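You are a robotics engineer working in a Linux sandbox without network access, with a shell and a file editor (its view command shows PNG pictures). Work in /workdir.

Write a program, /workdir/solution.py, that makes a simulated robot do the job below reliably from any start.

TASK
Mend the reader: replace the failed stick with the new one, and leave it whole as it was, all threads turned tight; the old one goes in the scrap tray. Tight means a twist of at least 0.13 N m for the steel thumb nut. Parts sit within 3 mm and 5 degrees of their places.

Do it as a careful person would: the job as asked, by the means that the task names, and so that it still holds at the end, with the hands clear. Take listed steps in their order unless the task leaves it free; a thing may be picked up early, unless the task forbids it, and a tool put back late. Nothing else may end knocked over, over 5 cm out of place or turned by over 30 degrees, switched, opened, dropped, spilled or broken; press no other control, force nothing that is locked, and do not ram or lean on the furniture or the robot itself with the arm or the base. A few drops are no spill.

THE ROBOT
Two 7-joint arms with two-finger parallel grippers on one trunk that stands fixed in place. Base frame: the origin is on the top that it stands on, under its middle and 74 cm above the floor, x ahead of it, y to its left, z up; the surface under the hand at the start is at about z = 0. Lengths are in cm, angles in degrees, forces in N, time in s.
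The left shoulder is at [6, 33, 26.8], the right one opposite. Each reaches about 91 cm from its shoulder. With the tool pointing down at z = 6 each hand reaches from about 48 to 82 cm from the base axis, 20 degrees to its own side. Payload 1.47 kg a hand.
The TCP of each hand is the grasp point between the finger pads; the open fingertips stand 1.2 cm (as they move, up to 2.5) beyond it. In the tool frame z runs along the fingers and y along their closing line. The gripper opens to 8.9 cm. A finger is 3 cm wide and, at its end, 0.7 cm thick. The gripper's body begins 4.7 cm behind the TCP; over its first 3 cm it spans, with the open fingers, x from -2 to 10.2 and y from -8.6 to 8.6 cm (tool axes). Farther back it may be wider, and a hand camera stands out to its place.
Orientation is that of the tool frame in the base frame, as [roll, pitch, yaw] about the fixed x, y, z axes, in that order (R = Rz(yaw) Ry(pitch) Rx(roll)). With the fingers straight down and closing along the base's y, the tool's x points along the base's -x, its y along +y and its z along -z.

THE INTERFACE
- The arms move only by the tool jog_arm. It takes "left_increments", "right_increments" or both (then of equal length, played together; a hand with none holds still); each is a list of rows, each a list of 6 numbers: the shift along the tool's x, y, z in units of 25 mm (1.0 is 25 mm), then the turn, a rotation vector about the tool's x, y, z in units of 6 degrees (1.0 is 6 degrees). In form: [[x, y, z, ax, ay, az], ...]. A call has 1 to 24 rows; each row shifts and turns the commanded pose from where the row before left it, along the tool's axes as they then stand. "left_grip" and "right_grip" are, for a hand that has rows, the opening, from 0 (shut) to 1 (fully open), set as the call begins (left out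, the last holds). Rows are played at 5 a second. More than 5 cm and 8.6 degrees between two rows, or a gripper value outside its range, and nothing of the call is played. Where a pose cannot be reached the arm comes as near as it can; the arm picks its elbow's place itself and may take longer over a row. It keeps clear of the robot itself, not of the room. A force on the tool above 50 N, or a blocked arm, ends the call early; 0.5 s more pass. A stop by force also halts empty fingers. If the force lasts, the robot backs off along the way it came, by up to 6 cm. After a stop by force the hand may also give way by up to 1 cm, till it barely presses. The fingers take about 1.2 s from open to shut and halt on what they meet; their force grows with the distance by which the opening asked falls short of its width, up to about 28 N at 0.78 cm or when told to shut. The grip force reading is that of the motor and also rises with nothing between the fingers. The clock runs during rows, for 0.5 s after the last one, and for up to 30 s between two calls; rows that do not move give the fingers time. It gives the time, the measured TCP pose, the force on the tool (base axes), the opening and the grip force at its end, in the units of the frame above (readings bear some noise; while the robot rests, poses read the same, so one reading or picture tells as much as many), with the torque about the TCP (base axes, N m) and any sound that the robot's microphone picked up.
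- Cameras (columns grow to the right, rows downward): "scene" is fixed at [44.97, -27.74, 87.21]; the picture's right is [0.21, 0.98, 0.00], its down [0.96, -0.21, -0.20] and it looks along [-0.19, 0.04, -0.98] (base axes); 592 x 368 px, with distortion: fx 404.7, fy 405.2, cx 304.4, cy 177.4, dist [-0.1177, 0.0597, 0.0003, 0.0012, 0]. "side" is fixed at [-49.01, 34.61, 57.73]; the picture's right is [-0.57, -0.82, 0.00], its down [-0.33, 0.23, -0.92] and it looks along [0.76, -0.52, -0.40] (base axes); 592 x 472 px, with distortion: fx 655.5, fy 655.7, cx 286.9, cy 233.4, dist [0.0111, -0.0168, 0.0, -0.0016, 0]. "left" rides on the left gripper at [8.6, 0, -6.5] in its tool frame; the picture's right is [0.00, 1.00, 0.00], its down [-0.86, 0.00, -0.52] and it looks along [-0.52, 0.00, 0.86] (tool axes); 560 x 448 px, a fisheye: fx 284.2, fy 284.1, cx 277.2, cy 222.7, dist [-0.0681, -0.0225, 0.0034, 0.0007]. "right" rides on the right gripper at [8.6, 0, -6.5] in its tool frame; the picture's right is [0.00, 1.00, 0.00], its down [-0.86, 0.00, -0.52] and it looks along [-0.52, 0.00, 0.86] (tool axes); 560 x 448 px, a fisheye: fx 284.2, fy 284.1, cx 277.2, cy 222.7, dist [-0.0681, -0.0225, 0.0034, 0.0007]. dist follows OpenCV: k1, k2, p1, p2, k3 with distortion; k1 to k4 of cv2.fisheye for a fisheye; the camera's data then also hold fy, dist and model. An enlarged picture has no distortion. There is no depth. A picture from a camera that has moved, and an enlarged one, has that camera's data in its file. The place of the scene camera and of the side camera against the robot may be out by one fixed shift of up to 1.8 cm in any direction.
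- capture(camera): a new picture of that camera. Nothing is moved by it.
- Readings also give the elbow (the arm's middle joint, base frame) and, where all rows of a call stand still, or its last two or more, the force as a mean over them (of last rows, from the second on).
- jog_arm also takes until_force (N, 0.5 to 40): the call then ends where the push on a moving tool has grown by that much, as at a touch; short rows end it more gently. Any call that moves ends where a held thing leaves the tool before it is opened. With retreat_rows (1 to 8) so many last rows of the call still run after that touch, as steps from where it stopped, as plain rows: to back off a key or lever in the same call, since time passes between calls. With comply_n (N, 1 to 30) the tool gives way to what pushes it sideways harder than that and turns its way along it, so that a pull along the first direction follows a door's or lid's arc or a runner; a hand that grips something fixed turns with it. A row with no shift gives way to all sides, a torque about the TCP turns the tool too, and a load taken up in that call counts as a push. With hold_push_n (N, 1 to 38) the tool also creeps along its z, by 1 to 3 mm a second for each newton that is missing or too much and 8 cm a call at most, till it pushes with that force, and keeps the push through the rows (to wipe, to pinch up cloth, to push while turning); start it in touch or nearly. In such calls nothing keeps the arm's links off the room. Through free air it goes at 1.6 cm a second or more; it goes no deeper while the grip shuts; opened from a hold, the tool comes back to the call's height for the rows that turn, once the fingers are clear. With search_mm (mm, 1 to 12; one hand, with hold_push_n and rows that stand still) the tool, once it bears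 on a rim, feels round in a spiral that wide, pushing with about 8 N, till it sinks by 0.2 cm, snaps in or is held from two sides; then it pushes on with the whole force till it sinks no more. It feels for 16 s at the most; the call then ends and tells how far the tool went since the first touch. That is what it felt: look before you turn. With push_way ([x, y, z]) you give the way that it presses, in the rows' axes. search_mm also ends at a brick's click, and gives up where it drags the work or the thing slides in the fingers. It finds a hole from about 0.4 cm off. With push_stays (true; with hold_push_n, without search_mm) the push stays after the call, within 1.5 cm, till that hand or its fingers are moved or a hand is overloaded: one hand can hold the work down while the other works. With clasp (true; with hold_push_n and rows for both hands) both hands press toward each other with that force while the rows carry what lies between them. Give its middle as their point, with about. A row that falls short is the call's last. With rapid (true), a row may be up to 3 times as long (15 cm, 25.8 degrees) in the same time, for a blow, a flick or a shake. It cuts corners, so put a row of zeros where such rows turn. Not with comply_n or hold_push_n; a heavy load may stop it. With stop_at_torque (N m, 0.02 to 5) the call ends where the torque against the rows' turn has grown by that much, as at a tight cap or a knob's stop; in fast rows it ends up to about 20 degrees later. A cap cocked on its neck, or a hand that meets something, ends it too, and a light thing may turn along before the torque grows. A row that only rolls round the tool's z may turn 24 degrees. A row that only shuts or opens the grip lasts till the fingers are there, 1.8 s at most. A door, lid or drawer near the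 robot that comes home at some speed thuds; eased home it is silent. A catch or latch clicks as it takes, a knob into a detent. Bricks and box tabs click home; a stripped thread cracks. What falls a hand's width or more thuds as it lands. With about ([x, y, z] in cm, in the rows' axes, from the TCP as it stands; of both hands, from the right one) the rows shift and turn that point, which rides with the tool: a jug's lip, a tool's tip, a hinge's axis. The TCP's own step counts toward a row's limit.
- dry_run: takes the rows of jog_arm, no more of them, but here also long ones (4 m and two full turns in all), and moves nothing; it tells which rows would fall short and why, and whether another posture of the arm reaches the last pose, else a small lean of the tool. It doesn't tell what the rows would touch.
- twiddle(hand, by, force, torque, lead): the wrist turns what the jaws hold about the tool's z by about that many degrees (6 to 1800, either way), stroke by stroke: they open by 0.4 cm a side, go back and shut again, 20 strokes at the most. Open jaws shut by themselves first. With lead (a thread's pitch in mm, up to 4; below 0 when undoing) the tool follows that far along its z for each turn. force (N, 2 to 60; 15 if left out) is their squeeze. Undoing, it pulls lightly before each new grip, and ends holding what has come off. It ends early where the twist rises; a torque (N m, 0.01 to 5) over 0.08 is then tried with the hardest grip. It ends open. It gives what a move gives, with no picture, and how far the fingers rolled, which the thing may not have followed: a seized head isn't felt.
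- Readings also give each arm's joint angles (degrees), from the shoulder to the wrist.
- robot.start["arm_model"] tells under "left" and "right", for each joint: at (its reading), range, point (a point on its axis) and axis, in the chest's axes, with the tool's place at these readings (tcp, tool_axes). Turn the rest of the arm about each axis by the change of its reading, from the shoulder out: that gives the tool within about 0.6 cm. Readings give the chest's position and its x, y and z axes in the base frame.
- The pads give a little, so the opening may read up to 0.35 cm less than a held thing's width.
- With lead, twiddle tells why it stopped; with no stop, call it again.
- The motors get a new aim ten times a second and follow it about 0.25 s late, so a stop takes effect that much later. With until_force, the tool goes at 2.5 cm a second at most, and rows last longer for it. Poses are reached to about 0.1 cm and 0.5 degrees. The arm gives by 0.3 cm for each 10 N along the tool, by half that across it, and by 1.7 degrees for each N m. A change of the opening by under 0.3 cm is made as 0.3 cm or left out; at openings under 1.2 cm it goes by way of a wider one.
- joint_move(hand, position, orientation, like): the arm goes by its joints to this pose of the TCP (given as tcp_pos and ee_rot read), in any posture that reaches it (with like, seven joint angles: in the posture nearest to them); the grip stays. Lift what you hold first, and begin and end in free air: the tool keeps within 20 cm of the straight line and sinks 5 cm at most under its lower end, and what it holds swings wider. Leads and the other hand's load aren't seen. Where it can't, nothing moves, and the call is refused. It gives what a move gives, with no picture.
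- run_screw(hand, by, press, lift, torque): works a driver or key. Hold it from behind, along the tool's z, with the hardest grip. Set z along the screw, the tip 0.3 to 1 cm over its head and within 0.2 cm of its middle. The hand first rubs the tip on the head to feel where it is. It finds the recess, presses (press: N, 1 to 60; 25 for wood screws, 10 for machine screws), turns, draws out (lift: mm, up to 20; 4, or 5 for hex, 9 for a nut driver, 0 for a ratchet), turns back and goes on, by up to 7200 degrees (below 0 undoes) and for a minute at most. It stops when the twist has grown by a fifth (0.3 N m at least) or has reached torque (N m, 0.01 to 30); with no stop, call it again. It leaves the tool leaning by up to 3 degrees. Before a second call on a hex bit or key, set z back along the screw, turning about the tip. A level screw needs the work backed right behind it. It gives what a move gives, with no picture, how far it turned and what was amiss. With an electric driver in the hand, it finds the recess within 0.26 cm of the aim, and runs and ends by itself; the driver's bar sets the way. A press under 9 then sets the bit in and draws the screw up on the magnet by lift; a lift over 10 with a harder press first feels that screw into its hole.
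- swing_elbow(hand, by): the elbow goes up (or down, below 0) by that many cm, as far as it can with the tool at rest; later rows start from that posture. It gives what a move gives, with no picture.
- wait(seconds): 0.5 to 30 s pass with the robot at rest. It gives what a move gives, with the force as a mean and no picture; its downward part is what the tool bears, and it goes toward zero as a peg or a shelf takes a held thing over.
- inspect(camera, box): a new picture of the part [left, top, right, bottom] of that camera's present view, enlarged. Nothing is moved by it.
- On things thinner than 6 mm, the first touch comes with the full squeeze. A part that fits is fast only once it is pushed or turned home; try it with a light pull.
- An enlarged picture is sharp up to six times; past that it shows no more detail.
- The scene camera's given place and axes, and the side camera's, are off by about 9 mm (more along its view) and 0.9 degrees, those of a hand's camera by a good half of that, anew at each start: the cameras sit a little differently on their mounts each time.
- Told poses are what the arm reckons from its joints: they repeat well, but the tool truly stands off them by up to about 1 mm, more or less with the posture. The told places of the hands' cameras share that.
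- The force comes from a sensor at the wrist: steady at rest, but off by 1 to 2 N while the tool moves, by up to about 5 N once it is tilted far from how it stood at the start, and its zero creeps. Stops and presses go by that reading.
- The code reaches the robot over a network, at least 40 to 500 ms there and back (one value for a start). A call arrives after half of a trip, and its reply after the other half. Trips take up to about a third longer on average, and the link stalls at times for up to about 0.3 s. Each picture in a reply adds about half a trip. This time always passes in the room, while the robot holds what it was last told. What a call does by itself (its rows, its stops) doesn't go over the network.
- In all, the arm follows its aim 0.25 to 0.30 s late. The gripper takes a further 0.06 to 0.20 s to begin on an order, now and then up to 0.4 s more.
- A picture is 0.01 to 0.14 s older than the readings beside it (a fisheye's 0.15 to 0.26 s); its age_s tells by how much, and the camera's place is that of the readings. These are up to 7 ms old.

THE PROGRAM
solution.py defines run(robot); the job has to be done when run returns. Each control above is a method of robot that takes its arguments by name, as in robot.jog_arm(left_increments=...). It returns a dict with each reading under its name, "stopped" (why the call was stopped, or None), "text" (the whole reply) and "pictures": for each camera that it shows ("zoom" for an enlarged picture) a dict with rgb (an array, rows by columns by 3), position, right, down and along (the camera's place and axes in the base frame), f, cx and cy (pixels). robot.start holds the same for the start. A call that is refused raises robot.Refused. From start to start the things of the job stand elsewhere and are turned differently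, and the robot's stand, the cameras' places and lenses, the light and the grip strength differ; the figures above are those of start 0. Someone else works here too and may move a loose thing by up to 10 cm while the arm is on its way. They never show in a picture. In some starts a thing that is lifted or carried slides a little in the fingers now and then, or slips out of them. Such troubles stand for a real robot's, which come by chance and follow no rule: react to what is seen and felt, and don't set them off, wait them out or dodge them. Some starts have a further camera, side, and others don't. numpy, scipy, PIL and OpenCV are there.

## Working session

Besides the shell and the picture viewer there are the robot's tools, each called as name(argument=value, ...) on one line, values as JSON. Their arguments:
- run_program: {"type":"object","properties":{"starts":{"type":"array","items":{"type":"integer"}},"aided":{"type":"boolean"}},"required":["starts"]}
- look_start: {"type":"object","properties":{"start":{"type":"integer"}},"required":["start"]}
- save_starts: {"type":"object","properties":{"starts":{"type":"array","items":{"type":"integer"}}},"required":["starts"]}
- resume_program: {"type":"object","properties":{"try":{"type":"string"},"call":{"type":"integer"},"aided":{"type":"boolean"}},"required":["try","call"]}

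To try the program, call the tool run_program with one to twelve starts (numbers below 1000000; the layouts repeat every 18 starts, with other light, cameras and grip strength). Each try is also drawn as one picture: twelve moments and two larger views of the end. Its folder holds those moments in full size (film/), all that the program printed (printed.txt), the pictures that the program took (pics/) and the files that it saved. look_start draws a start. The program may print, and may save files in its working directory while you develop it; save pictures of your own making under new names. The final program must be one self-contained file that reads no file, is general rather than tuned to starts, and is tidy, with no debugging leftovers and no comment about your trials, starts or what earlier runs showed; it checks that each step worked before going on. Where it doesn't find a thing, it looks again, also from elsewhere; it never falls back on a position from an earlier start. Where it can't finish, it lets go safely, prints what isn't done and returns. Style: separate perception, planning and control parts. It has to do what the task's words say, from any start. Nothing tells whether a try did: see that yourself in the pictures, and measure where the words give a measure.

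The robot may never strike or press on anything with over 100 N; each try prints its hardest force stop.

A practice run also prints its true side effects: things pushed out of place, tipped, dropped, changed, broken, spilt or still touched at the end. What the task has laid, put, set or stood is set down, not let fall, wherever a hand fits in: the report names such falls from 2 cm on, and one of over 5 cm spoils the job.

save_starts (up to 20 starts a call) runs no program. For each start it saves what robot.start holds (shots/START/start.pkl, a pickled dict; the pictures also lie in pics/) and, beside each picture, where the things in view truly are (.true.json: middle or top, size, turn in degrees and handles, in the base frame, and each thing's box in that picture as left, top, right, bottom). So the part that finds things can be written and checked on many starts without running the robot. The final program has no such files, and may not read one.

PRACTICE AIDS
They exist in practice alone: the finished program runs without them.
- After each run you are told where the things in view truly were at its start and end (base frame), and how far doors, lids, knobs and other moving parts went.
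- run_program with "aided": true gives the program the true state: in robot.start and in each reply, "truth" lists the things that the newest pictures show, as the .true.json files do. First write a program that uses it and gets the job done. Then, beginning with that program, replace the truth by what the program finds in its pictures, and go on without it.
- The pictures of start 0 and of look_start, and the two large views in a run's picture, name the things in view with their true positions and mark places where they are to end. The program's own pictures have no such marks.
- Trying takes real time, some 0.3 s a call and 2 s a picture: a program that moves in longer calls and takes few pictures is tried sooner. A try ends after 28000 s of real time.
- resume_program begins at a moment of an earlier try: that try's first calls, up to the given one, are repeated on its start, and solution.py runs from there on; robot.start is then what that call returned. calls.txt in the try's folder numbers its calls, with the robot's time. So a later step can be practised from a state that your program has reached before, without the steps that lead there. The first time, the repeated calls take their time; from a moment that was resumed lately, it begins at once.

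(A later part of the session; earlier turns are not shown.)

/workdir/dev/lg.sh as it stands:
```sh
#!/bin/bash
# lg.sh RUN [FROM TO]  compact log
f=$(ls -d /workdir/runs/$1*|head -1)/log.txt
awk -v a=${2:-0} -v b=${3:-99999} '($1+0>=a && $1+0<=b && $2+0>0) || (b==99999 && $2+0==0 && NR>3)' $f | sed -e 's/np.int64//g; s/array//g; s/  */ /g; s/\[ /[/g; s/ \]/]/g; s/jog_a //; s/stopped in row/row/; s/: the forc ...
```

run_program(starts=[20,21,212,249], aided=true)

```text
start 20: the program ran to its end; ended at 324 s after 177 calls; force stops 0; side effects: nvme nut0 is still touched; picture: runs/059_start20/film.png
truly, at the start (base frame, cm): reader base middle [29.4, -1.4, 2.0], turned -131.0 degrees; heat sink middle [29.4, -1.4, 3.1], turned -131.0 degrees; fan hood middle [29.4, -1.4, 3.8], turned -131.0 degrees; new stick middle [13.7, -14.3, 0.4], turned 26.0 degrees; steel thumb nut middle [34.6, 4.6, 3.5], turned -131.0 degrees; steel thumb nut middle [24.2, -7.5, 3.5], turned -131.0 degrees; scrap tray top [30.0, -23.3, 0.4], turned -90.0 degrees; reader leaflet middle [59.4, -4.2, 13.3], turned -83.0 degrees; side panel middle [42.1, 26.7, 5.8], turned -90.0 degrees; side panel middle [38.5, 26.7, 5.8], turned -90.0 degrees; side panel holder middle [40.0, 26.7, 0.8], turned -90.0 degrees; red thumb nut middle [28.5, 18.2, 0.6], turned -90.0 degrees; red thumb nut middle [28.5, 23.7, 0.6], turned -90.0 degrees; scrap tray middle [30.0, -23.3, 1.1], turned -90.0 degrees; backup cell middle [19.5, 19.2, 2.5], turned -90.0 degrees; red thumb nut middle [28.5, 29.2, 0.6], turned -90.0 degrees
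truly, at the end (base frame, cm): reader base middle [29.4, -1.4, 2.0], turned -131.0 degrees; heat sink middle [29.5, -1.4, 3.1], turned -131.0 degrees; fan hood middle [29.5, -1.4, 3.8], turned -131.0 degrees; new stick middle [13.7, -14.3, 0.4], turned 26.0 degrees; steel thumb nut middle [34.6, 4.7, 3.5], turned -130.0 degrees; steel thumb nut middle [24.2, -7.5, 3.5], turned -133.0 degrees; scrap tray top [30.0, -23.3, 0.4], turned -90.0 degrees; red thumb nut middle [28.5, 18.2, 0.6], turned -90.0 degrees; red thumb nut middle [28.5, 23.7, 0.6], turned -90.0 degrees; backup cell middle [19.5, 19.2, 2.5], turned -90.0 degrees; side panel middle [38.5, 26.7, 5.8], turned -90.0 degrees; side panel holder middle [40.0, 26.7, 0.8], turned -90.0 degrees; side panel middle [42.1, 26.7, 5.8], turned -90.0 degrees; case fan middle [20.5, 25.7, 2.9], turned -90.0 degrees; reader leaflet middle [59.4, -4.2, 13.3], turned -83.0 degrees; red thumb nut middle [28.5, 29.2, 0.6], turned -90.0 degrees
== 0 [0 0s] find the reader, the new stick and the tray
== 1 [52 118s] take the first nut off
grip 0:0/2.21/0.02
steps 3:/2.16/0.00 6:/2.16/-0.07 9:2/2.11/-0.06 12:/2.11/-0.02 15:/2.11/-0.07 18:11/2.11/-0.03 21:/2.11/-0.03 24:/2.11/-0.04 27:20/2.11/0.04 30:/2.11/-0.02 33:/2.11/0.00 36:29/2.11/0.01 39:/2.11/-0.01 42:/2.11/-0.01 45:37/2.11/0.03
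steps 42:/2.11/-0.01 39:/2.11/0.02 36:29/2.11/0.02 33:/2.11/-0.03 30:/2.11/-0.04 27:20/2.11/0.02 24:/2.11/0.06 21:/2.11/0.03 18:10/2.11/0.07 15:/2.11/0.04 12:/2.11/0.04 9:2/2.11/0.11
steps 12:/2.11/-0.11 15:/2.11/-0.03 18:10/2.11/-0.02 21:/2.11/-0.05 24:/2.11/-0.02 27:19/2.11/-0.05 30:/2.11/0.04 33:/2.11/0.00 36:28/2.11/0.01 39:/2.11/0.00 42:/2.11/0.00 45:37/2.11/0.01
steps 42:/2.11/0.00 39:/2.11/0.01 36:29/2.11/0.02 33:/2.11/0.01 30:/2.21/0.03 27:4/2.21/0.06 24:/2.21/0.07 21:/2.21/0.14 18:-1/2.21/0.07 15:/2.16/0.07 12:/2.16/0.05 9:-1/2.11/0.13
rows 10 45:/2.11/0.02 9:0/2.11/0.14 45:/2.11/-0.01 9:/2.11/0.12 45:/2.11/0.01 9:/2.11/0.09 45:/2.11/-0.01 9:1/2.11/0.12 45:/2.11/-0.02 9:/2.11/0.13 45:/2.11/-0.02 9:/2.11/0.07 45:/2.11/-0.01 9:1/2.11/0.12 45:/2.11/-0.01 9:/2.11/0.16 45:/2.11/-0.01 9:/2.11/0.15 45:/2.11/-0.02 9:1/2.11/0.10
rows 2 45:/2.11/0.02 9:1/2.11/0.12 45:/2.11/0.01 9:/2.11/0.10 45:/2.11/-0.03 9:/2.11/0.09 45:/2.11/0.02 9:1/2.11/0.07 45:/2.11/0.01 9:/2.11/0.14 45:/2.11/0.01 9:/2.11/0.15 45:/2.11/0.00 9:1/2.11/0.14 45:/2.11/0.01 9:/2.11/0.08 45:/2.11/0.01 9:/2.11/0.11 45:/2.11/-0.02 9:1/2.11/0.05
END calls 177 sim 324 real 652 cpu 22

start 21: the program ran to its end; ended at 271 s after 177 calls; force stops 0; side effects: nvme nut0 is still touched; picture: runs/059_start21/film.png
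truly, at the start (base frame, cm): reader base middle [25.8, 5.0, 2.0], turned -93.0 degrees; heat sink middle [25.8, 5.0, 3.1], turned -93.0 degrees; fan hood middle [25.8, 5.0, 3.8], turned -93.0 degrees; new stick middle [22.4, -21.6, 0.4], turned 33.0 degrees; retaining plug middle [26.0, 9.2, 1.8], turned -93.0 degrees; steel thumb nut middle [26.2, 13.0, 3.5], turned -93.0 degrees; steel thumb nut middle [25.4, -3.0, 3.5], turned -93.0 degrees; failed stick middle [25.8, 4.7, 1.8], turned -3.0 degrees; scrap tray top [10.8, -18.5, 0.4], turned -55.0 degrees; side panel middle [42.1, 26.7, 5.8], turned -90.0 degrees; side panel middle [38.5, 26.7, 5.8], turned -90.0 degrees; reader leaflet middle [59.9, 3.1, 13.3], turned -86.0 degrees; side panel holder middle [40.0, 26.7, 0.8], turned -90.0 degrees; red thumb nut middle [28.5, 18.2, 0.6], turned -90.0 degrees; red thumb nut middle [28.5, 23.7, 0.6], turned -90.0 degrees; red thumb nut middle [28.5, 29.2, 0.6], turned -90.0 degrees
truly, at the end (base frame, cm): reader base middle [25.8, 5.0, 2.0], turned -93.0 degrees; heat sink middle [25.8, 5.0, 3.1], turned -93.0 degrees; fan hood middle [25.8, 5.0, 3.8], turned -93.0 degrees; new stick middle [22.4, -21.6, 0.4], turned 33.0 degrees; retaining plug middle [26.0, 9.2, 1.8], turned -93.0 degrees; steel thumb nut middle [26.2, 13.0, 3.5], turned -92.0 degrees; steel thumb nut middle [25.4, -3.0, 3.5], turned -93.0 degrees; failed stick middle [25.8, 4.7, 1.8], turned -3.0 degrees; scrap tray top [10.8, -18.5, 0.4], turned -55.0 degrees; red thumb nut middle [28.5, 18.2, 0.6], turned -90.0 degrees; backup cell middle [19.5, 19.2, 2.5], turned -90.0 degrees; red thumb nut middle [28.5, 23.7, 0.6], turned -90.0 degrees; case fan middle [20.5, 25.7, 2.9], turned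 -90.0 degrees; dust filter middle [20.5, 29.1, 4.0], turned -90.0 degrees; red thumb nut middle [28.5, 29.2, 0.6], turned -90.0 degrees; side panel middle [38.5, 26.7, 5.8], turned -90.0 degrees
== 0 [0 0s] find the reader, the new stick and the tray
== 1 [52 102s] take the first nut off
grip 0:0/2.16/-0.01
steps 3:/2.16/-0.02 6:/2.16/-0.06 9:2/2.13/-0.08 12:/2.13/-0.07 15:/2.13/-0.04 18:11/2.13/-0.01 21:/2.13/-0.06 24:/2.13/-0.02 27:20/2.13/-0.03 30:/2.13/0.01 33:/2.13/-0.03 36:29/2.13/-0.02 39:/2.13/-0.02 42:/2.13/0.00 45:38/2.13/-0.01
steps 42:/2.13/0.00 39:/2.13/0.00 36:29/2.13/0.00 33:/2.13/0.00 30:/2.13/-0.01 27:20/2.13/0.04 24:/2.13/-0.01 21:/2.13/0.01 18:11/2.13/-0.01 15:/2.13/0.07 12:/2.13/0.07 9:2/2.13/0.08
steps 12:/2.13/-0.08 15:/2.13/0.00 18:11/2.13/0.00 21:/2.13/0.00 24:/2.13/-0.05 27:19/2.13/-0.05 30:/2.13/0.00 33:/2.13/-0.03 36:28/2.13/-0.01 39:/2.13/-0.01 42:/2.13/0.00 45:37/2.13/-0.02
steps 42:/2.13/0.02 39:/2.13/-0.01 36:29/2.13/0.01 33:/2.13/0.00 30:/2.13/-0.01 27:20/2.13/-0.01 24:/2.13/0.03 21:/2.13/0.03 18:11/2.13/0.04 15:/2.13/0.06 12:/2.13/0.06 9:2/2.13/0.08
rows 10 45:/2.13/-0.01 9:2/2.13/0.13 45:/2.13/-0.01 9:/2.13/0.13 45:/2.13/-0.02 9:/2.13/0.09 45:/2.13/-0.01 9:2/2.13/0.05 45:/2.13/0.00 9:/2.13/0.15 45:/2.13/-0.01 9:/2.13/0.09 45:/2.13/-0.01 9:1/2.13/0.13 45:/2.13/-0.02 9:/2.13/0.04 45:/2.13/-0.02 9:/2.13/0.14 45:/2.13/-0.02 9:1/2.13/0.13
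rows 2 45:/2.13/0.01 9:1/2.13/0.14 45:/2.13/-0.04 9:/2.13/0.10 45:/2.13/0.01 9:/2.13/0.09 45:/2.13/0.00 9:1/2.13/0.10 45:/2.13/0.00 9:/2.13/0.10 45:/2.13/-0.01 9:/2.13/0.10 45:/2.13/-0.04 9:1/2.13/0.11 45:/2.13/0.00 9:/2.13/0.10 45:/2.13/-0.03 9:/2.13/0.06 45:/2.13/0.00 9:1/2.13/0.04
END calls 177 sim 271 real 566 cpu 22

start 212: the program ran to its end; ended at 278 s after 177 calls; force stops 0; side effects: nvme nut0 is still touched; picture: runs/059_start212/film.png
truly, at the start (base frame, cm): reader base middle [30.4, 2.1, 2.0], turned -106.0 degrees; heat sink middle [30.4, 2.1, 3.1], turned -106.0 degrees; fan hood middle [30.4, 2.1, 3.8], turned -106.0 degrees; new stick middle [20.7, -17.0, 0.4], turned 33.0 degrees; steel thumb nut middle [32.7, 9.8, 3.5], turned -106.0 degrees; steel thumb nut middle [28.2, -5.5, 3.5], turned -106.0 degrees; scrap tray top [30.0, -23.3, 0.4], turned -90.0 degrees; reader leaflet middle [59.1, -7.6, 13.3], turned -85.0 degrees; scrap tray middle [30.0, -23.3, 1.1], turned -90.0 degrees; side panel middle [38.5, 26.7, 5.8], turned -90.0 degrees; side panel middle [42.1, 26.7, 5.8], turned -90.0 degrees; red thumb nut middle [28.5, 18.2, 0.6], turned -90.0 degrees; side panel holder middle [40.0, 26.7, 0.8], turned -90.0 degrees; red thumb nut middle [28.5, 23.7, 0.6], turned -90.0 degrees; backup cell middle [19.5, 19.2, 2.5], turned -90.0 degrees; case fan middle [20.5, 25.7, 2.9], turned -90.0 degrees
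truly, at the end (base frame, cm): reader base middle [30.4, 2.1, 2.0], turned -106.0 degrees; heat sink middle [30.4, 2.1, 3.1], turned -106.0 degrees; fan hood middle [30.4, 2.1, 3.8], turned -106.0 degrees; new stick middle [20.7, -17.0, 0.4], turned 33.0 degrees; steel thumb nut middle [32.7, 9.8, 3.5], turned -106.0 degrees; steel thumb nut middle [28.1, -5.5, 3.5], turned -106.0 degrees; scrap tray top [30.0, -23.3, 0.4], turned -90.0 degrees; red thumb nut middle [28.5, 18.2, 0.6], turned -90.0 degrees; red thumb nut middle [28.5, 23.7, 0.6], turned -90.0 degrees; backup cell middle [19.5, 19.2, 2.5], turned -90.0 degrees; side panel middle [38.5, 26.7, 5.8], turned -90.0 degrees; side panel holder middle [40.0, 26.7, 0.8], turned -90.0 degrees; side panel middle [42.1, 26.7, 5.8], turned -90.0 degrees; case fan middle [20.5, 25.7, 2.9], turned -90.0 degrees; red thumb nut middle [28.5, 29.2, 0.6], turned -90.0 degrees; dust filter middle [20.5, 29.1, 4.0], turned -90.0 degrees
== 0 [0 0s] find the reader, the new stick and the tray
== 1 [52 105s] take the first nut off
grip 0:0/2.21/0.03
steps 3:/2.16/-0.06 6:/2.16/-0.04 9:2/2.11/-0.09 12:/2.11/-0.08 15:/2.11/-0.04 18:10/2.11/-0.03 21:/2.11/-0.03 24:/2.11/-0.06 27:19/2.11/-0.02 30:/2.11/-0.04 33:/2.11/-0.02 36:28/2.11/0.01 39:/2.11/-0.01 42:/2.11/-0.01 45:37/2.11/0.01
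steps 42:/2.11/-0.03 39:/2.11/0.01 36:28/2.11/0.01 33:/2.11/0.01 30:/2.11/0.00 27:19/2.11/-0.02 24:/2.11/-0.05 21:/2.11/0.06 18:10/2.11/0.03 15:/2.11/0.07 12:/2.11/0.03 9:1/2.11/0.13
steps 12:/2.11/-0.07 15:/2.11/-0.06 18:10/2.11/0.03 21:/2.11/-0.06 24:/2.11/-0.06 27:19/2.11/-0.02 30:/2.11/-0.01 33:/2.11/0.00 36:28/2.11/-0.02 39:/2.11/0.00 42:/2.11/-0.02 45:37/2.11/-0.01
steps 42:/2.11/0.00 39:/2.11/0.01 36:28/2.11/0.01 33:/2.11/0.02 30:/2.11/0.03 27:19/2.11/-0.04 24:/2.11/0.02 21:/2.11/0.05 18:10/2.11/0.00 15:/2.11/0.06 12:/2.11/0.06 9:1/2.11/0.11
rows 10 45:/2.11/-0.02 9:1/2.11/0.12 45:/2.11/0.02 9:/2.11/0.14 45:/2.11/-0.03 9:/2.11/0.11 45:/2.11/-0.01 9:1/2.11/0.09 45:/2.11/0.00 9:/2.11/0.13 45:/2.11/0.02 9:/2.11/0.07 45:/2.11/0.02 9:1/2.11/0.13 45:/2.11/0.01 9:/2.11/0.06 45:/2.11/0.01 9:/2.11/0.11 45:/2.11/0.01 9:1/2.11/0.05
rows 2 45:/2.11/0.02 9:0/2.11/0.13 45:/2.11/0.02 9:/2.11/0.05 45:/2.11/-0.02 9:/2.11/0.03 45:/2.11/0.02 9:0/2.11/0.08 45:/2.11/0.02 9:/2.11/0.03 45:/2.11/0.01 9:/2.11/0.12 45:/2.11/0.01 9:0/2.11/0.13 45:/2.11/0.02 9:/2.11/0.07 45:/2.11/0.02 9:/2.11/0.15 45:/2.11/0.02 9:0/2.11/0.17
END calls 177 sim 278 real 565 cpu 22

start 249: the program ran to its end; ended at 326 s after 199 calls; force stops 0; side effects: nvme nut0 is still touched; picture: runs/059_start249/film.png
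truly, at the start (base frame, cm): reader base middle [25.6, -34.8, 2.0], turned -134.0 degrees; heat sink middle [25.6, -34.8, 3.1], turned -134.0 degrees; fan hood middle [25.6, -34.8, 3.8], turned -134.0 degrees; new stick middle [33.8, -61.1, 0.4], turned 8.0 degrees; steel thumb nut middle [31.1, -29.0, 3.5], turned -134.0 degrees; steel thumb nut middle [20.1, -40.6, 3.5], turned -134.0 degrees; failed stick middle [25.4, -35.0, 1.8], turned -44.0 degrees; scrap tray top [17.9, -53.9, 0.4], turned 96.0 degrees; side panel middle [47.1, -8.3, 5.8], turned -90.0 degrees; side panel middle [43.5, -8.3, 5.8], turned -90.0 degrees; side panel holder middle [45.0, -8.3, 0.8], turned -90.0 degrees; red thumb nut middle [33.5, -0.3, 0.6], turned -90.0 degrees; red thumb nut middle [33.5, -5.8, 0.6], turned -90.0 degrees; controller card middle [25.5, 0.9, 4.3], turned -90.0 degrees; dust filter middle [25.5, -5.9, 4.0], turned -90.0 degrees; red thumb nut middle [33.5, -11.3, 0.6], turned -90.0 degrees
truly, at the end (base frame, cm): reader base middle [25.6, -34.8, 2.0], turned -134.0 degrees; heat sink middle [25.6, -34.8, 3.1], turned -134.0 degrees; fan hood middle [25.6, -34.8, 3.8], turned -134.0 degrees; new stick middle [33.8, -61.1, 0.4], turned 8.0 degrees; steel thumb nut middle [31.1, -29.0, 3.5], turned -132.0 degrees; steel thumb nut middle [20.1, -40.6, 3.5], turned -134.0 degrees; failed stick middle [25.4, -35.0, 1.8], turned -44.0 degrees; scrap tray top [17.9, -53.9, 0.4], turned 96.0 degrees; red thumb nut middle [33.5, -16.8, 0.6], turned -90.0 degrees; backup cell middle [24.5, -15.8, 2.5], turned -90.0 degrees; red thumb nut middle [33.5, -11.3, 0.6], turned -90.0 degrees; case fan middle [25.5, -9.3, 2.9], turned -90.0 degrees; dust filter middle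 [25.5, -5.9, 4.0], turned -90.0 degrees; red thumb nut middle [33.5, -5.8, 0.6], turned -90.0 degrees; side panel middle [43.5, -8.3, 5.8], turned -90.0 degrees; side panel holder middle [45.0, -8.3, 0.8], turned -90.0 degrees
== 0 [0 0s] find the reader, the new stick and the tray
== 1 [74 148s] take the first nut off
grip 0:0/2.21/0.00
steps 3:/2.16/-0.04 6:/2.16/-0.07 9:3/2.12/-0.06 12:/2.12/-0.10 15:/2.12/-0.03 18:11/2.12/-0.04 21:/2.12/-0.02 24:/2.12/-0.01 27:20/2.12/0.01 30:/2.12/-0.01 33:/2.12/-0.01 36:29/2.12/-0.01 39:/2.12/0.00 42:/2.12/0.02 45:38/2.12/-0.02
steps 42:/2.12/0.02 39:/2.12/0.02 36:29/2.12/0.02 33:/2.12/0.02 30:/2.12/0.02 27:20/2.12/-0.01 24:/2.12/0.04 21:/2.12/0.04 18:12/2.12/0.03 15:/2.12/0.05 12:/2.12/0.09 9:3/2.12/0.10
steps 12:/2.12/-0.05 15:/2.12/0.00 18:11/2.12/-0.05 21:/2.12/-0.03 24:/2.12/-0.01 27:20/2.12/0.03 30:/2.12/-0.01 33:/2.12/0.00 36:29/2.12/-0.02 39:/2.12/0.01 42:/2.12/-0.01 45:38/2.12/0.00
steps 42:/2.12/0.01 39:/2.12/0.01 36:29/2.12/0.01 33:/2.12/0.02 30:/2.12/0.00 27:20/2.12/0.04 24:/2.12/0.06 21:/2.12/0.07 18:11/2.12/0.04 15:/2.12/0.05 12:/2.12/0.08 9:2/2.12/0.10
rows 10 45:/2.12/-0.01 9:2/2.12/0.11 45:/2.12/0.03 9:/2.12/0.14 45:/2.12/0.00 9:/2.12/0.11 45:/2.12/0.00 9:2/2.12/0.15 45:/2.12/0.01 9:/2.12/0.13 45:/2.12/0.02 9:/2.12/0.14 45:/2.12/0.01 9:2/2.12/0.11 45:/2.12/0.00 9:/2.12/0.11 45:/2.12/0.02 9:/2.12/0.12 45:/2.12/0.00 9:2/2.12/0.14
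rows 2 45:/2.12/0.02 9:2/2.12/0.05 45:/2.12/0.00 9:/2.12/0.08 45:/2.12/0.02 9:/2.12/0.16 45:/2.12/0.01 9:2/2.12/0.14 45:/2.12/0.02 9:/2.12/0.15 45:/2.12/0.02 9:/2.12/0.16 45:/2.12/-0.02 9:2/2.12/0.16 45:/2.12/0.02 9:/2.12/0.11 45:/2.12/0.02 9:/2.12/0.10 45:/2.12/0.02 9:2/2.12/0.16
END calls 199 sim 326 real 618 cpu 30
```

```bash
cd /workdir && cat dev/ev.sh; cat runs/056_start221/printed.txt | tail -22 | cut -c1-200; dev/lg.sh 056_start221 455 500 | grep -v "ROUTE\|APPROACH\|CHOOSE" | cut -c1-200
```

```text
#!/bin/bash
# ev.sh RUN [FROM TO] events only
/workdir/dev/lg.sh "$@" | grep -v -E '^ ?[0-9]+ [0-9.]+ ([lr] [0-9]+ \[|wait|ROUTE|APPROACH|CHOOSE_VISIT|COME_DOWN True|CLOSE_ON True|LOCATE True|CONFIRM True|MOVE_PART True|JOIN_IN True|TRAVEL True)' 
== 0 [0 0s] find the reader, the new stick and the tray
== 1 [52 125s] take the first nut off
== 2 [180 398s] take the second nut off
== 3 [304 651s] take the hood off
== 4 [320 686s] take the heat sink off
== 5 [336 721s] look into the reader
== 6 [339 725s] pull the plug
== 7 [379 835s] put the plug aside
== 8 [393 867s] draw the old stick from its socket
== 9 [436 961s] put the old stick in the tray
== 10 [456 1010s] lay the new stick in
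[471 1058s] Trouble: the new stick slipped out of the fingers; looking for it.
[644 1645s] Trouble: the new stick is nowhere to be seen; beginning the step again.
== 10 [645 1661s] lay the new stick in
[672 1705s] Trouble: the new stick is not where it was; looking for it.
[846 2278s] Trouble: the new stick is nowhere to be seen; beginning the step again.
== 10 [847 2295s] lay the new stick in
[874 2342s] Trouble: the new stick is not where it was; looking for it.
[998 2722s] Could not lay the new stick in: the new stick is nowhere to be seen.
[1002 2747s] Not done: lay the new stick in; push the new stick home; push the plug in; put the heat sink on; put the hood on; put the first nut on; tighten the first nut; put the second nut on; tight
END calls 1002 sim 2747 real 3284 cpu 780
 455 1009.7 RATE tray right 0.98 [34.78 -22.77 0] yaw 31.5 moved [0.07 0 0 0 0 0.36] 
 455 1009.7 LOCATE True
 456 1009.7 REFIT old stick on tray True rating 1.00 moved [-0.02 0 0.09 0 0.37 -0.06] 
 456 1009.7 CONFIRM True
 456 1009.7 MOVE_PART True cpu 2.2
 456 1009.7 ===== 10 lay the new stick in
 457 1016.3 r 14 [-0.14 -0.13 -26.37 -0.3 0.5 0] -> [35.11, -22.71, 33.97] [180.0, 0.0, -148.8] F [0.0, -0.1, -0.5] T [0.02, 0.0, 0.01] w 3.2 q [83 -49 -39 126 -29 95 -159] 
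 458 1022.2 joint r 1 [0 0 0 0 0 0] -> [-35.58, -56.96, 33.95] [-179.9, 0.0, -150.0] F [0.0, 0.4, -0.7] T [-0.04, 0.0, 0.01] w 3.2 q [-133 0 -17 98 0 81 0] 
 459 1024.7 r 7 [4. -0.01 -0.01 -0.03 0 0] -> [-39.04, -58.96, 33.96] [-179.9, 0.0, -149.9] F [-0.1, 0.0, -0.2] T [0.0, -0.02, 0.01] w 3.2 
 459 1024.7 TRAVEL True
 460 1026.4 l 1 [0 0 0 0 0 0] grip=3.2 -> [-39.0, 59.02, 33.98] [-180.0, 0.1, 149.8] F [-0.5, 0.2, 0.3] T [-0.02, -0.07, 0.0] w 3.2 
 461 1029.5 l 7 [-3.99 0.03 0 0 0.05 0.1] -> [-35.5, 57.04, 34.0] [-180.0, 0.1, 149.8] F [-0.6, 0.3, 0.3] T [-0.05, -0.08, 0.0] w 3.2 
 462 1037.6 joint l 1 [0 0 0 0 0 0] -> [17.65, -13.6, 33.97] [179.8, 0.0, 65.6] F [-0.6, 0.4, 0.5] T [-0.07, -0.09, 0.0] w 3.2 q [68 0 8 98 0 81 142] 
 463 1042.0 l 17 [-13.15 10.42 26.83 0.06 0 -0.02] -> [21.73, -29.8, 7.09] [180.0, -0.2, 65.6] F [-0.6, 0.3, 0.4] T [-0.05, -0.1, 0.01] w 3.2 q [74 44 3 79 -2 57 143] 
 463 1042.0 TRAVEL True
 464 1042.0 RATE new stick left 1.00 [21.88 -29.78 0] yaw -114.4 moved [-0.11 0.04 0 0 0 -0.1] 
 464 1042.0 LOCATE True
 465 1045.4 l 6 [0.1 0.07 2.07 0 -0.06 0.08] force=6 -> [21.87, -29.79, 5.12] [180.0, -0.1, 65.6] F [-0.6, 0.6, 0.1] T [-0.1, -0.09, 0.0] w 3.2 
 466 1048.0 l 8 [0 0 2.41 0 -0.03 0.01] force=5 -> [21.88, -29.74, 2.67] [180.0, -0.1, 65.6] F [-0.6, 0.2, 0.0] T [-0.02, -0.09, 0.0] w 3.2 
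 466 1048.0 COME_DOWN True
 467 1049.8 l 1 [0 0 0 0 0 0] grip=1.2 -> [21.88, -29.74, 2.7] [180.0, -0.1, 65.6] F [-0.7, 0.3, 0.0] T [-0.05, -0.09, 0.0] w 2.21 
 467 1049.8 CLOSE_ON True
 468 1052.8 l 10 [0.02 -0.01 -2.22 0 0.05 -0.02] force=9 -> [21.86, -29.75, 4.96] [180.0, -0.1, 65.6] F [-0.5, 0.2, -0.2] T [-0.03, -0.07, 0.01] w 2.21 
 469 1054.8 l 24 [23.8 -10.67 -2.16 0.18 -0.06 -4.55] -> [22.05, -27.9, 7.63] [179.9, -0.1, 65.6] F [-0.5, 0.0, 0.2] T [0.01, -0.07, 0.01] w 1.22 q [73 40 2 85 -2 55 142] STOP row 5 (left hand): the h
 470 1056.3 wait ([-0.8, 0.0, 0.4], [-0.01, -0.12, 0.01]) ([-0.4, 0.0, -0.5], [0.02, -0.05, 0.01]) 
 471 1057.8 l 1 [0 0 0 0 0 0] grip=3.2 -> [22.05, -27.89, 7.63] [180.0, -0.1, 65.6] F [-0.8, 0.1, 0.4] T [-0.02, -0.12, 0.01] w 3.2 
 471 1057.8 FAIL in travel the new stick slipped out of the fingers
 471 1057.8 FAIL in move_part the new stick slipped out of the fingers
 471 1057.8 PRINT Trouble: the new stick slipped out of the fingers; looking for it.
 472 1059.8 l 5 [0.02 0 -5.37 0.07 0 0] -> [22.07, -27.91, 12.98] [180.0, -0.1, 65.6] F [-0.7, 0.4, 0.2] T [-0.05, -0.11, 0.0] w 3.2 q [73 36 2 82 -2 62 142] 
 473 1062.5 l 8 [-0.04 0 -3.01 -0.02 -0.1 20.6] -> [22.02, -27.93, 16.0] [179.8, 0.0, 45.1] F [-0.6, 0.2, 0.4] T [-0.04, -0.09, 0.0] w 3.2 
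 473 1062.5 TRAVEL True
 474 1062.5 SEARCH_FALLEN new stick [22.03 -27.93] 4 []
 478 1062.5 FALLEN new stick 1 0.51 [21.99 -29.57 0.29] yaw -80.5 lean 5.4 
 478 1062.5 FALLEN new stick 1 0.62 [21.89 -29.76 -0.03] yaw -80.6 lean 6.7 
 479 1080.7 l 14 [7.58 -12.92 -18.03 0.06 0 -0.07] -> [18.18, -13.46, 33.98] [-179.8, 0.0, 45.1] F [-0.6, 0.3, 0.2] T [-0.04, -0.09, 0.01] w 3.2 q [68 0 8 98 0 82 120] 
 480 1087.5 joint l 1 [0 0 0 0 0 0] -> [17.78, -13.55, 33.97] [179.9, 0.0, 115.1] F [-0.7, 0.2, 0.2] T [-0.02, -0.09, 0.01] w 3.2 q [61 0 14 98 0 82 -169] 
 481 1091.4 l 14 [-16.44 -3.18 21.99 0.03 0 0] -> [21.94, -29.76, 11.99] [179.9, 0.0, 115.2] F [-0.7, 0.1, 0.3] T [-0.02, -0.1, 0.0] w 3.2 q [67 42 13 76 -10 63 -164] 
 481 1091.4 TRAVEL True
 482 1091.4 FALLEN new stick 2 0.40 [22.07 -29.74 0.41] yaw -79.2 lean 2.6 
 482 1091.4 FALLEN new stick 2 0.40 [22.06 -29.74 0.42] yaw -79.2 lean 2.7 
 483 1100.2 l 14 [14. 8.45 -22. 0.03 0.04 -45.07] -> [17.86, -13.46, 33.96] [179.9, -0.2, 160.2] F [-0.8, 0.1, 0.0] T [-0.02, -0.11, 0.0] w 3.2 q [64 0 12 98 0 82 -124] 
 484 1104.8 joint l 1 [0 0 0 0 0 0] -> [17.8, -13.57, 34.04] [179.9, 0.2, -24.8] F [-0.5, 0.0, 0.2] T [-0.01, -0.08, 0.0] w 3.2 q [61 0 15 98 0 82 51] 
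 485 1108.7 l 14 [10.59 12.98 22. 0.03 0.06 0.03] -> [21.89, -29.72, 11.9] [179.9, 0.2, -24.8] F [-0.7, 0.1, 0.0] T [-0.02, -0.1, 0.01] w 3.2 q [66 42 14 76 -10 63 56] 
 485 1108.7 TRAVEL True
 486 1108.7 FALLEN new stick 2 0.50 [21.87 -29.7 0.01] yaw -80.3 lean 7.5 
 486 1108.7 FALLEN new stick 2 0.51 [21.87 -29.7 0] yaw -80.3 lean 7.5 
 487 1117.5 l 17 [0.02 -0.01 -0.03 0.17 -0.01 82.03] -> [21.93, -29.73, 11.98] [-179.9, -0.1, -106.8] F [-0.7, 0.3, 0.3] T [-0.06, -0.11, 0.0] w 3.2 
 487 1117.5 TRAVEL True
 488 1117.5 FALLEN new stick 2 0.37 [22.05 -29.75 0.36] yaw -79.2 lean 2.5 
 488 1117.5 FALLEN new stick 2 0.38 [22.05 -29.75 0.36] yaw -79.2 lean 2.6 
 489 1124.0 l 8 [-2.97 -5.66 -4. -0.02 -0.04 -16.87] -> [27.98, -27.91, 16.04] [-179.8, -0.1, -90.2] F [-0.6, 0.2, 0.2] T [-0.05, -0.08, 0.01] w 3.2 q [54 41 25 73 -18 70 -11] 
 489 1124.0 TRAVEL True
 490 1124.0 SEARCH_FALLEN new stick [28.03 -27.93] 3 []
 494 1139.8 l 23 [-8.65 2.85 -0.01 0.02 -0.19 -90.06] -> [19.06, -22.7, 16.05] [180.0, -0.2, 0.0] F [-0.5, 0.0, 0.3] T [0.0, -0.06, 0.01] w 3.2 q [65 24 13 98 -6 59 81] 
 494 1139.8 TRAVEL True
 495 1139.8 SEARCH_FALLEN new stick [19.03 -22.74] 3 []
 497 1139.8 FALLEN new stick 1 0.48 [22.31 -29.33 0.99] yaw -81.7 lean 10.4 
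 499 1154.8 l 14 [-2.05 -9. -17.99 0 -0.06 0] -> [16.98, -13.74, 34.01] [-180.0, -0.2, 0.0] F [-0.6, 0.0, 0.3] T [0.0, -0.08, 0.0] w 3.2 q [62 0 15 98 0 81 77] 
 500 1160.8 joint l 1 [0 0 0 0 0 0] -> [-35.55, 56.99, 33.99] [179.9, 0.1, 150.0] F [-0.9, 0.2, 0.0] T [-0.03, -0.13, 0.01] w 3.2 q [-145 0 -5 98 0 82 0] 
```

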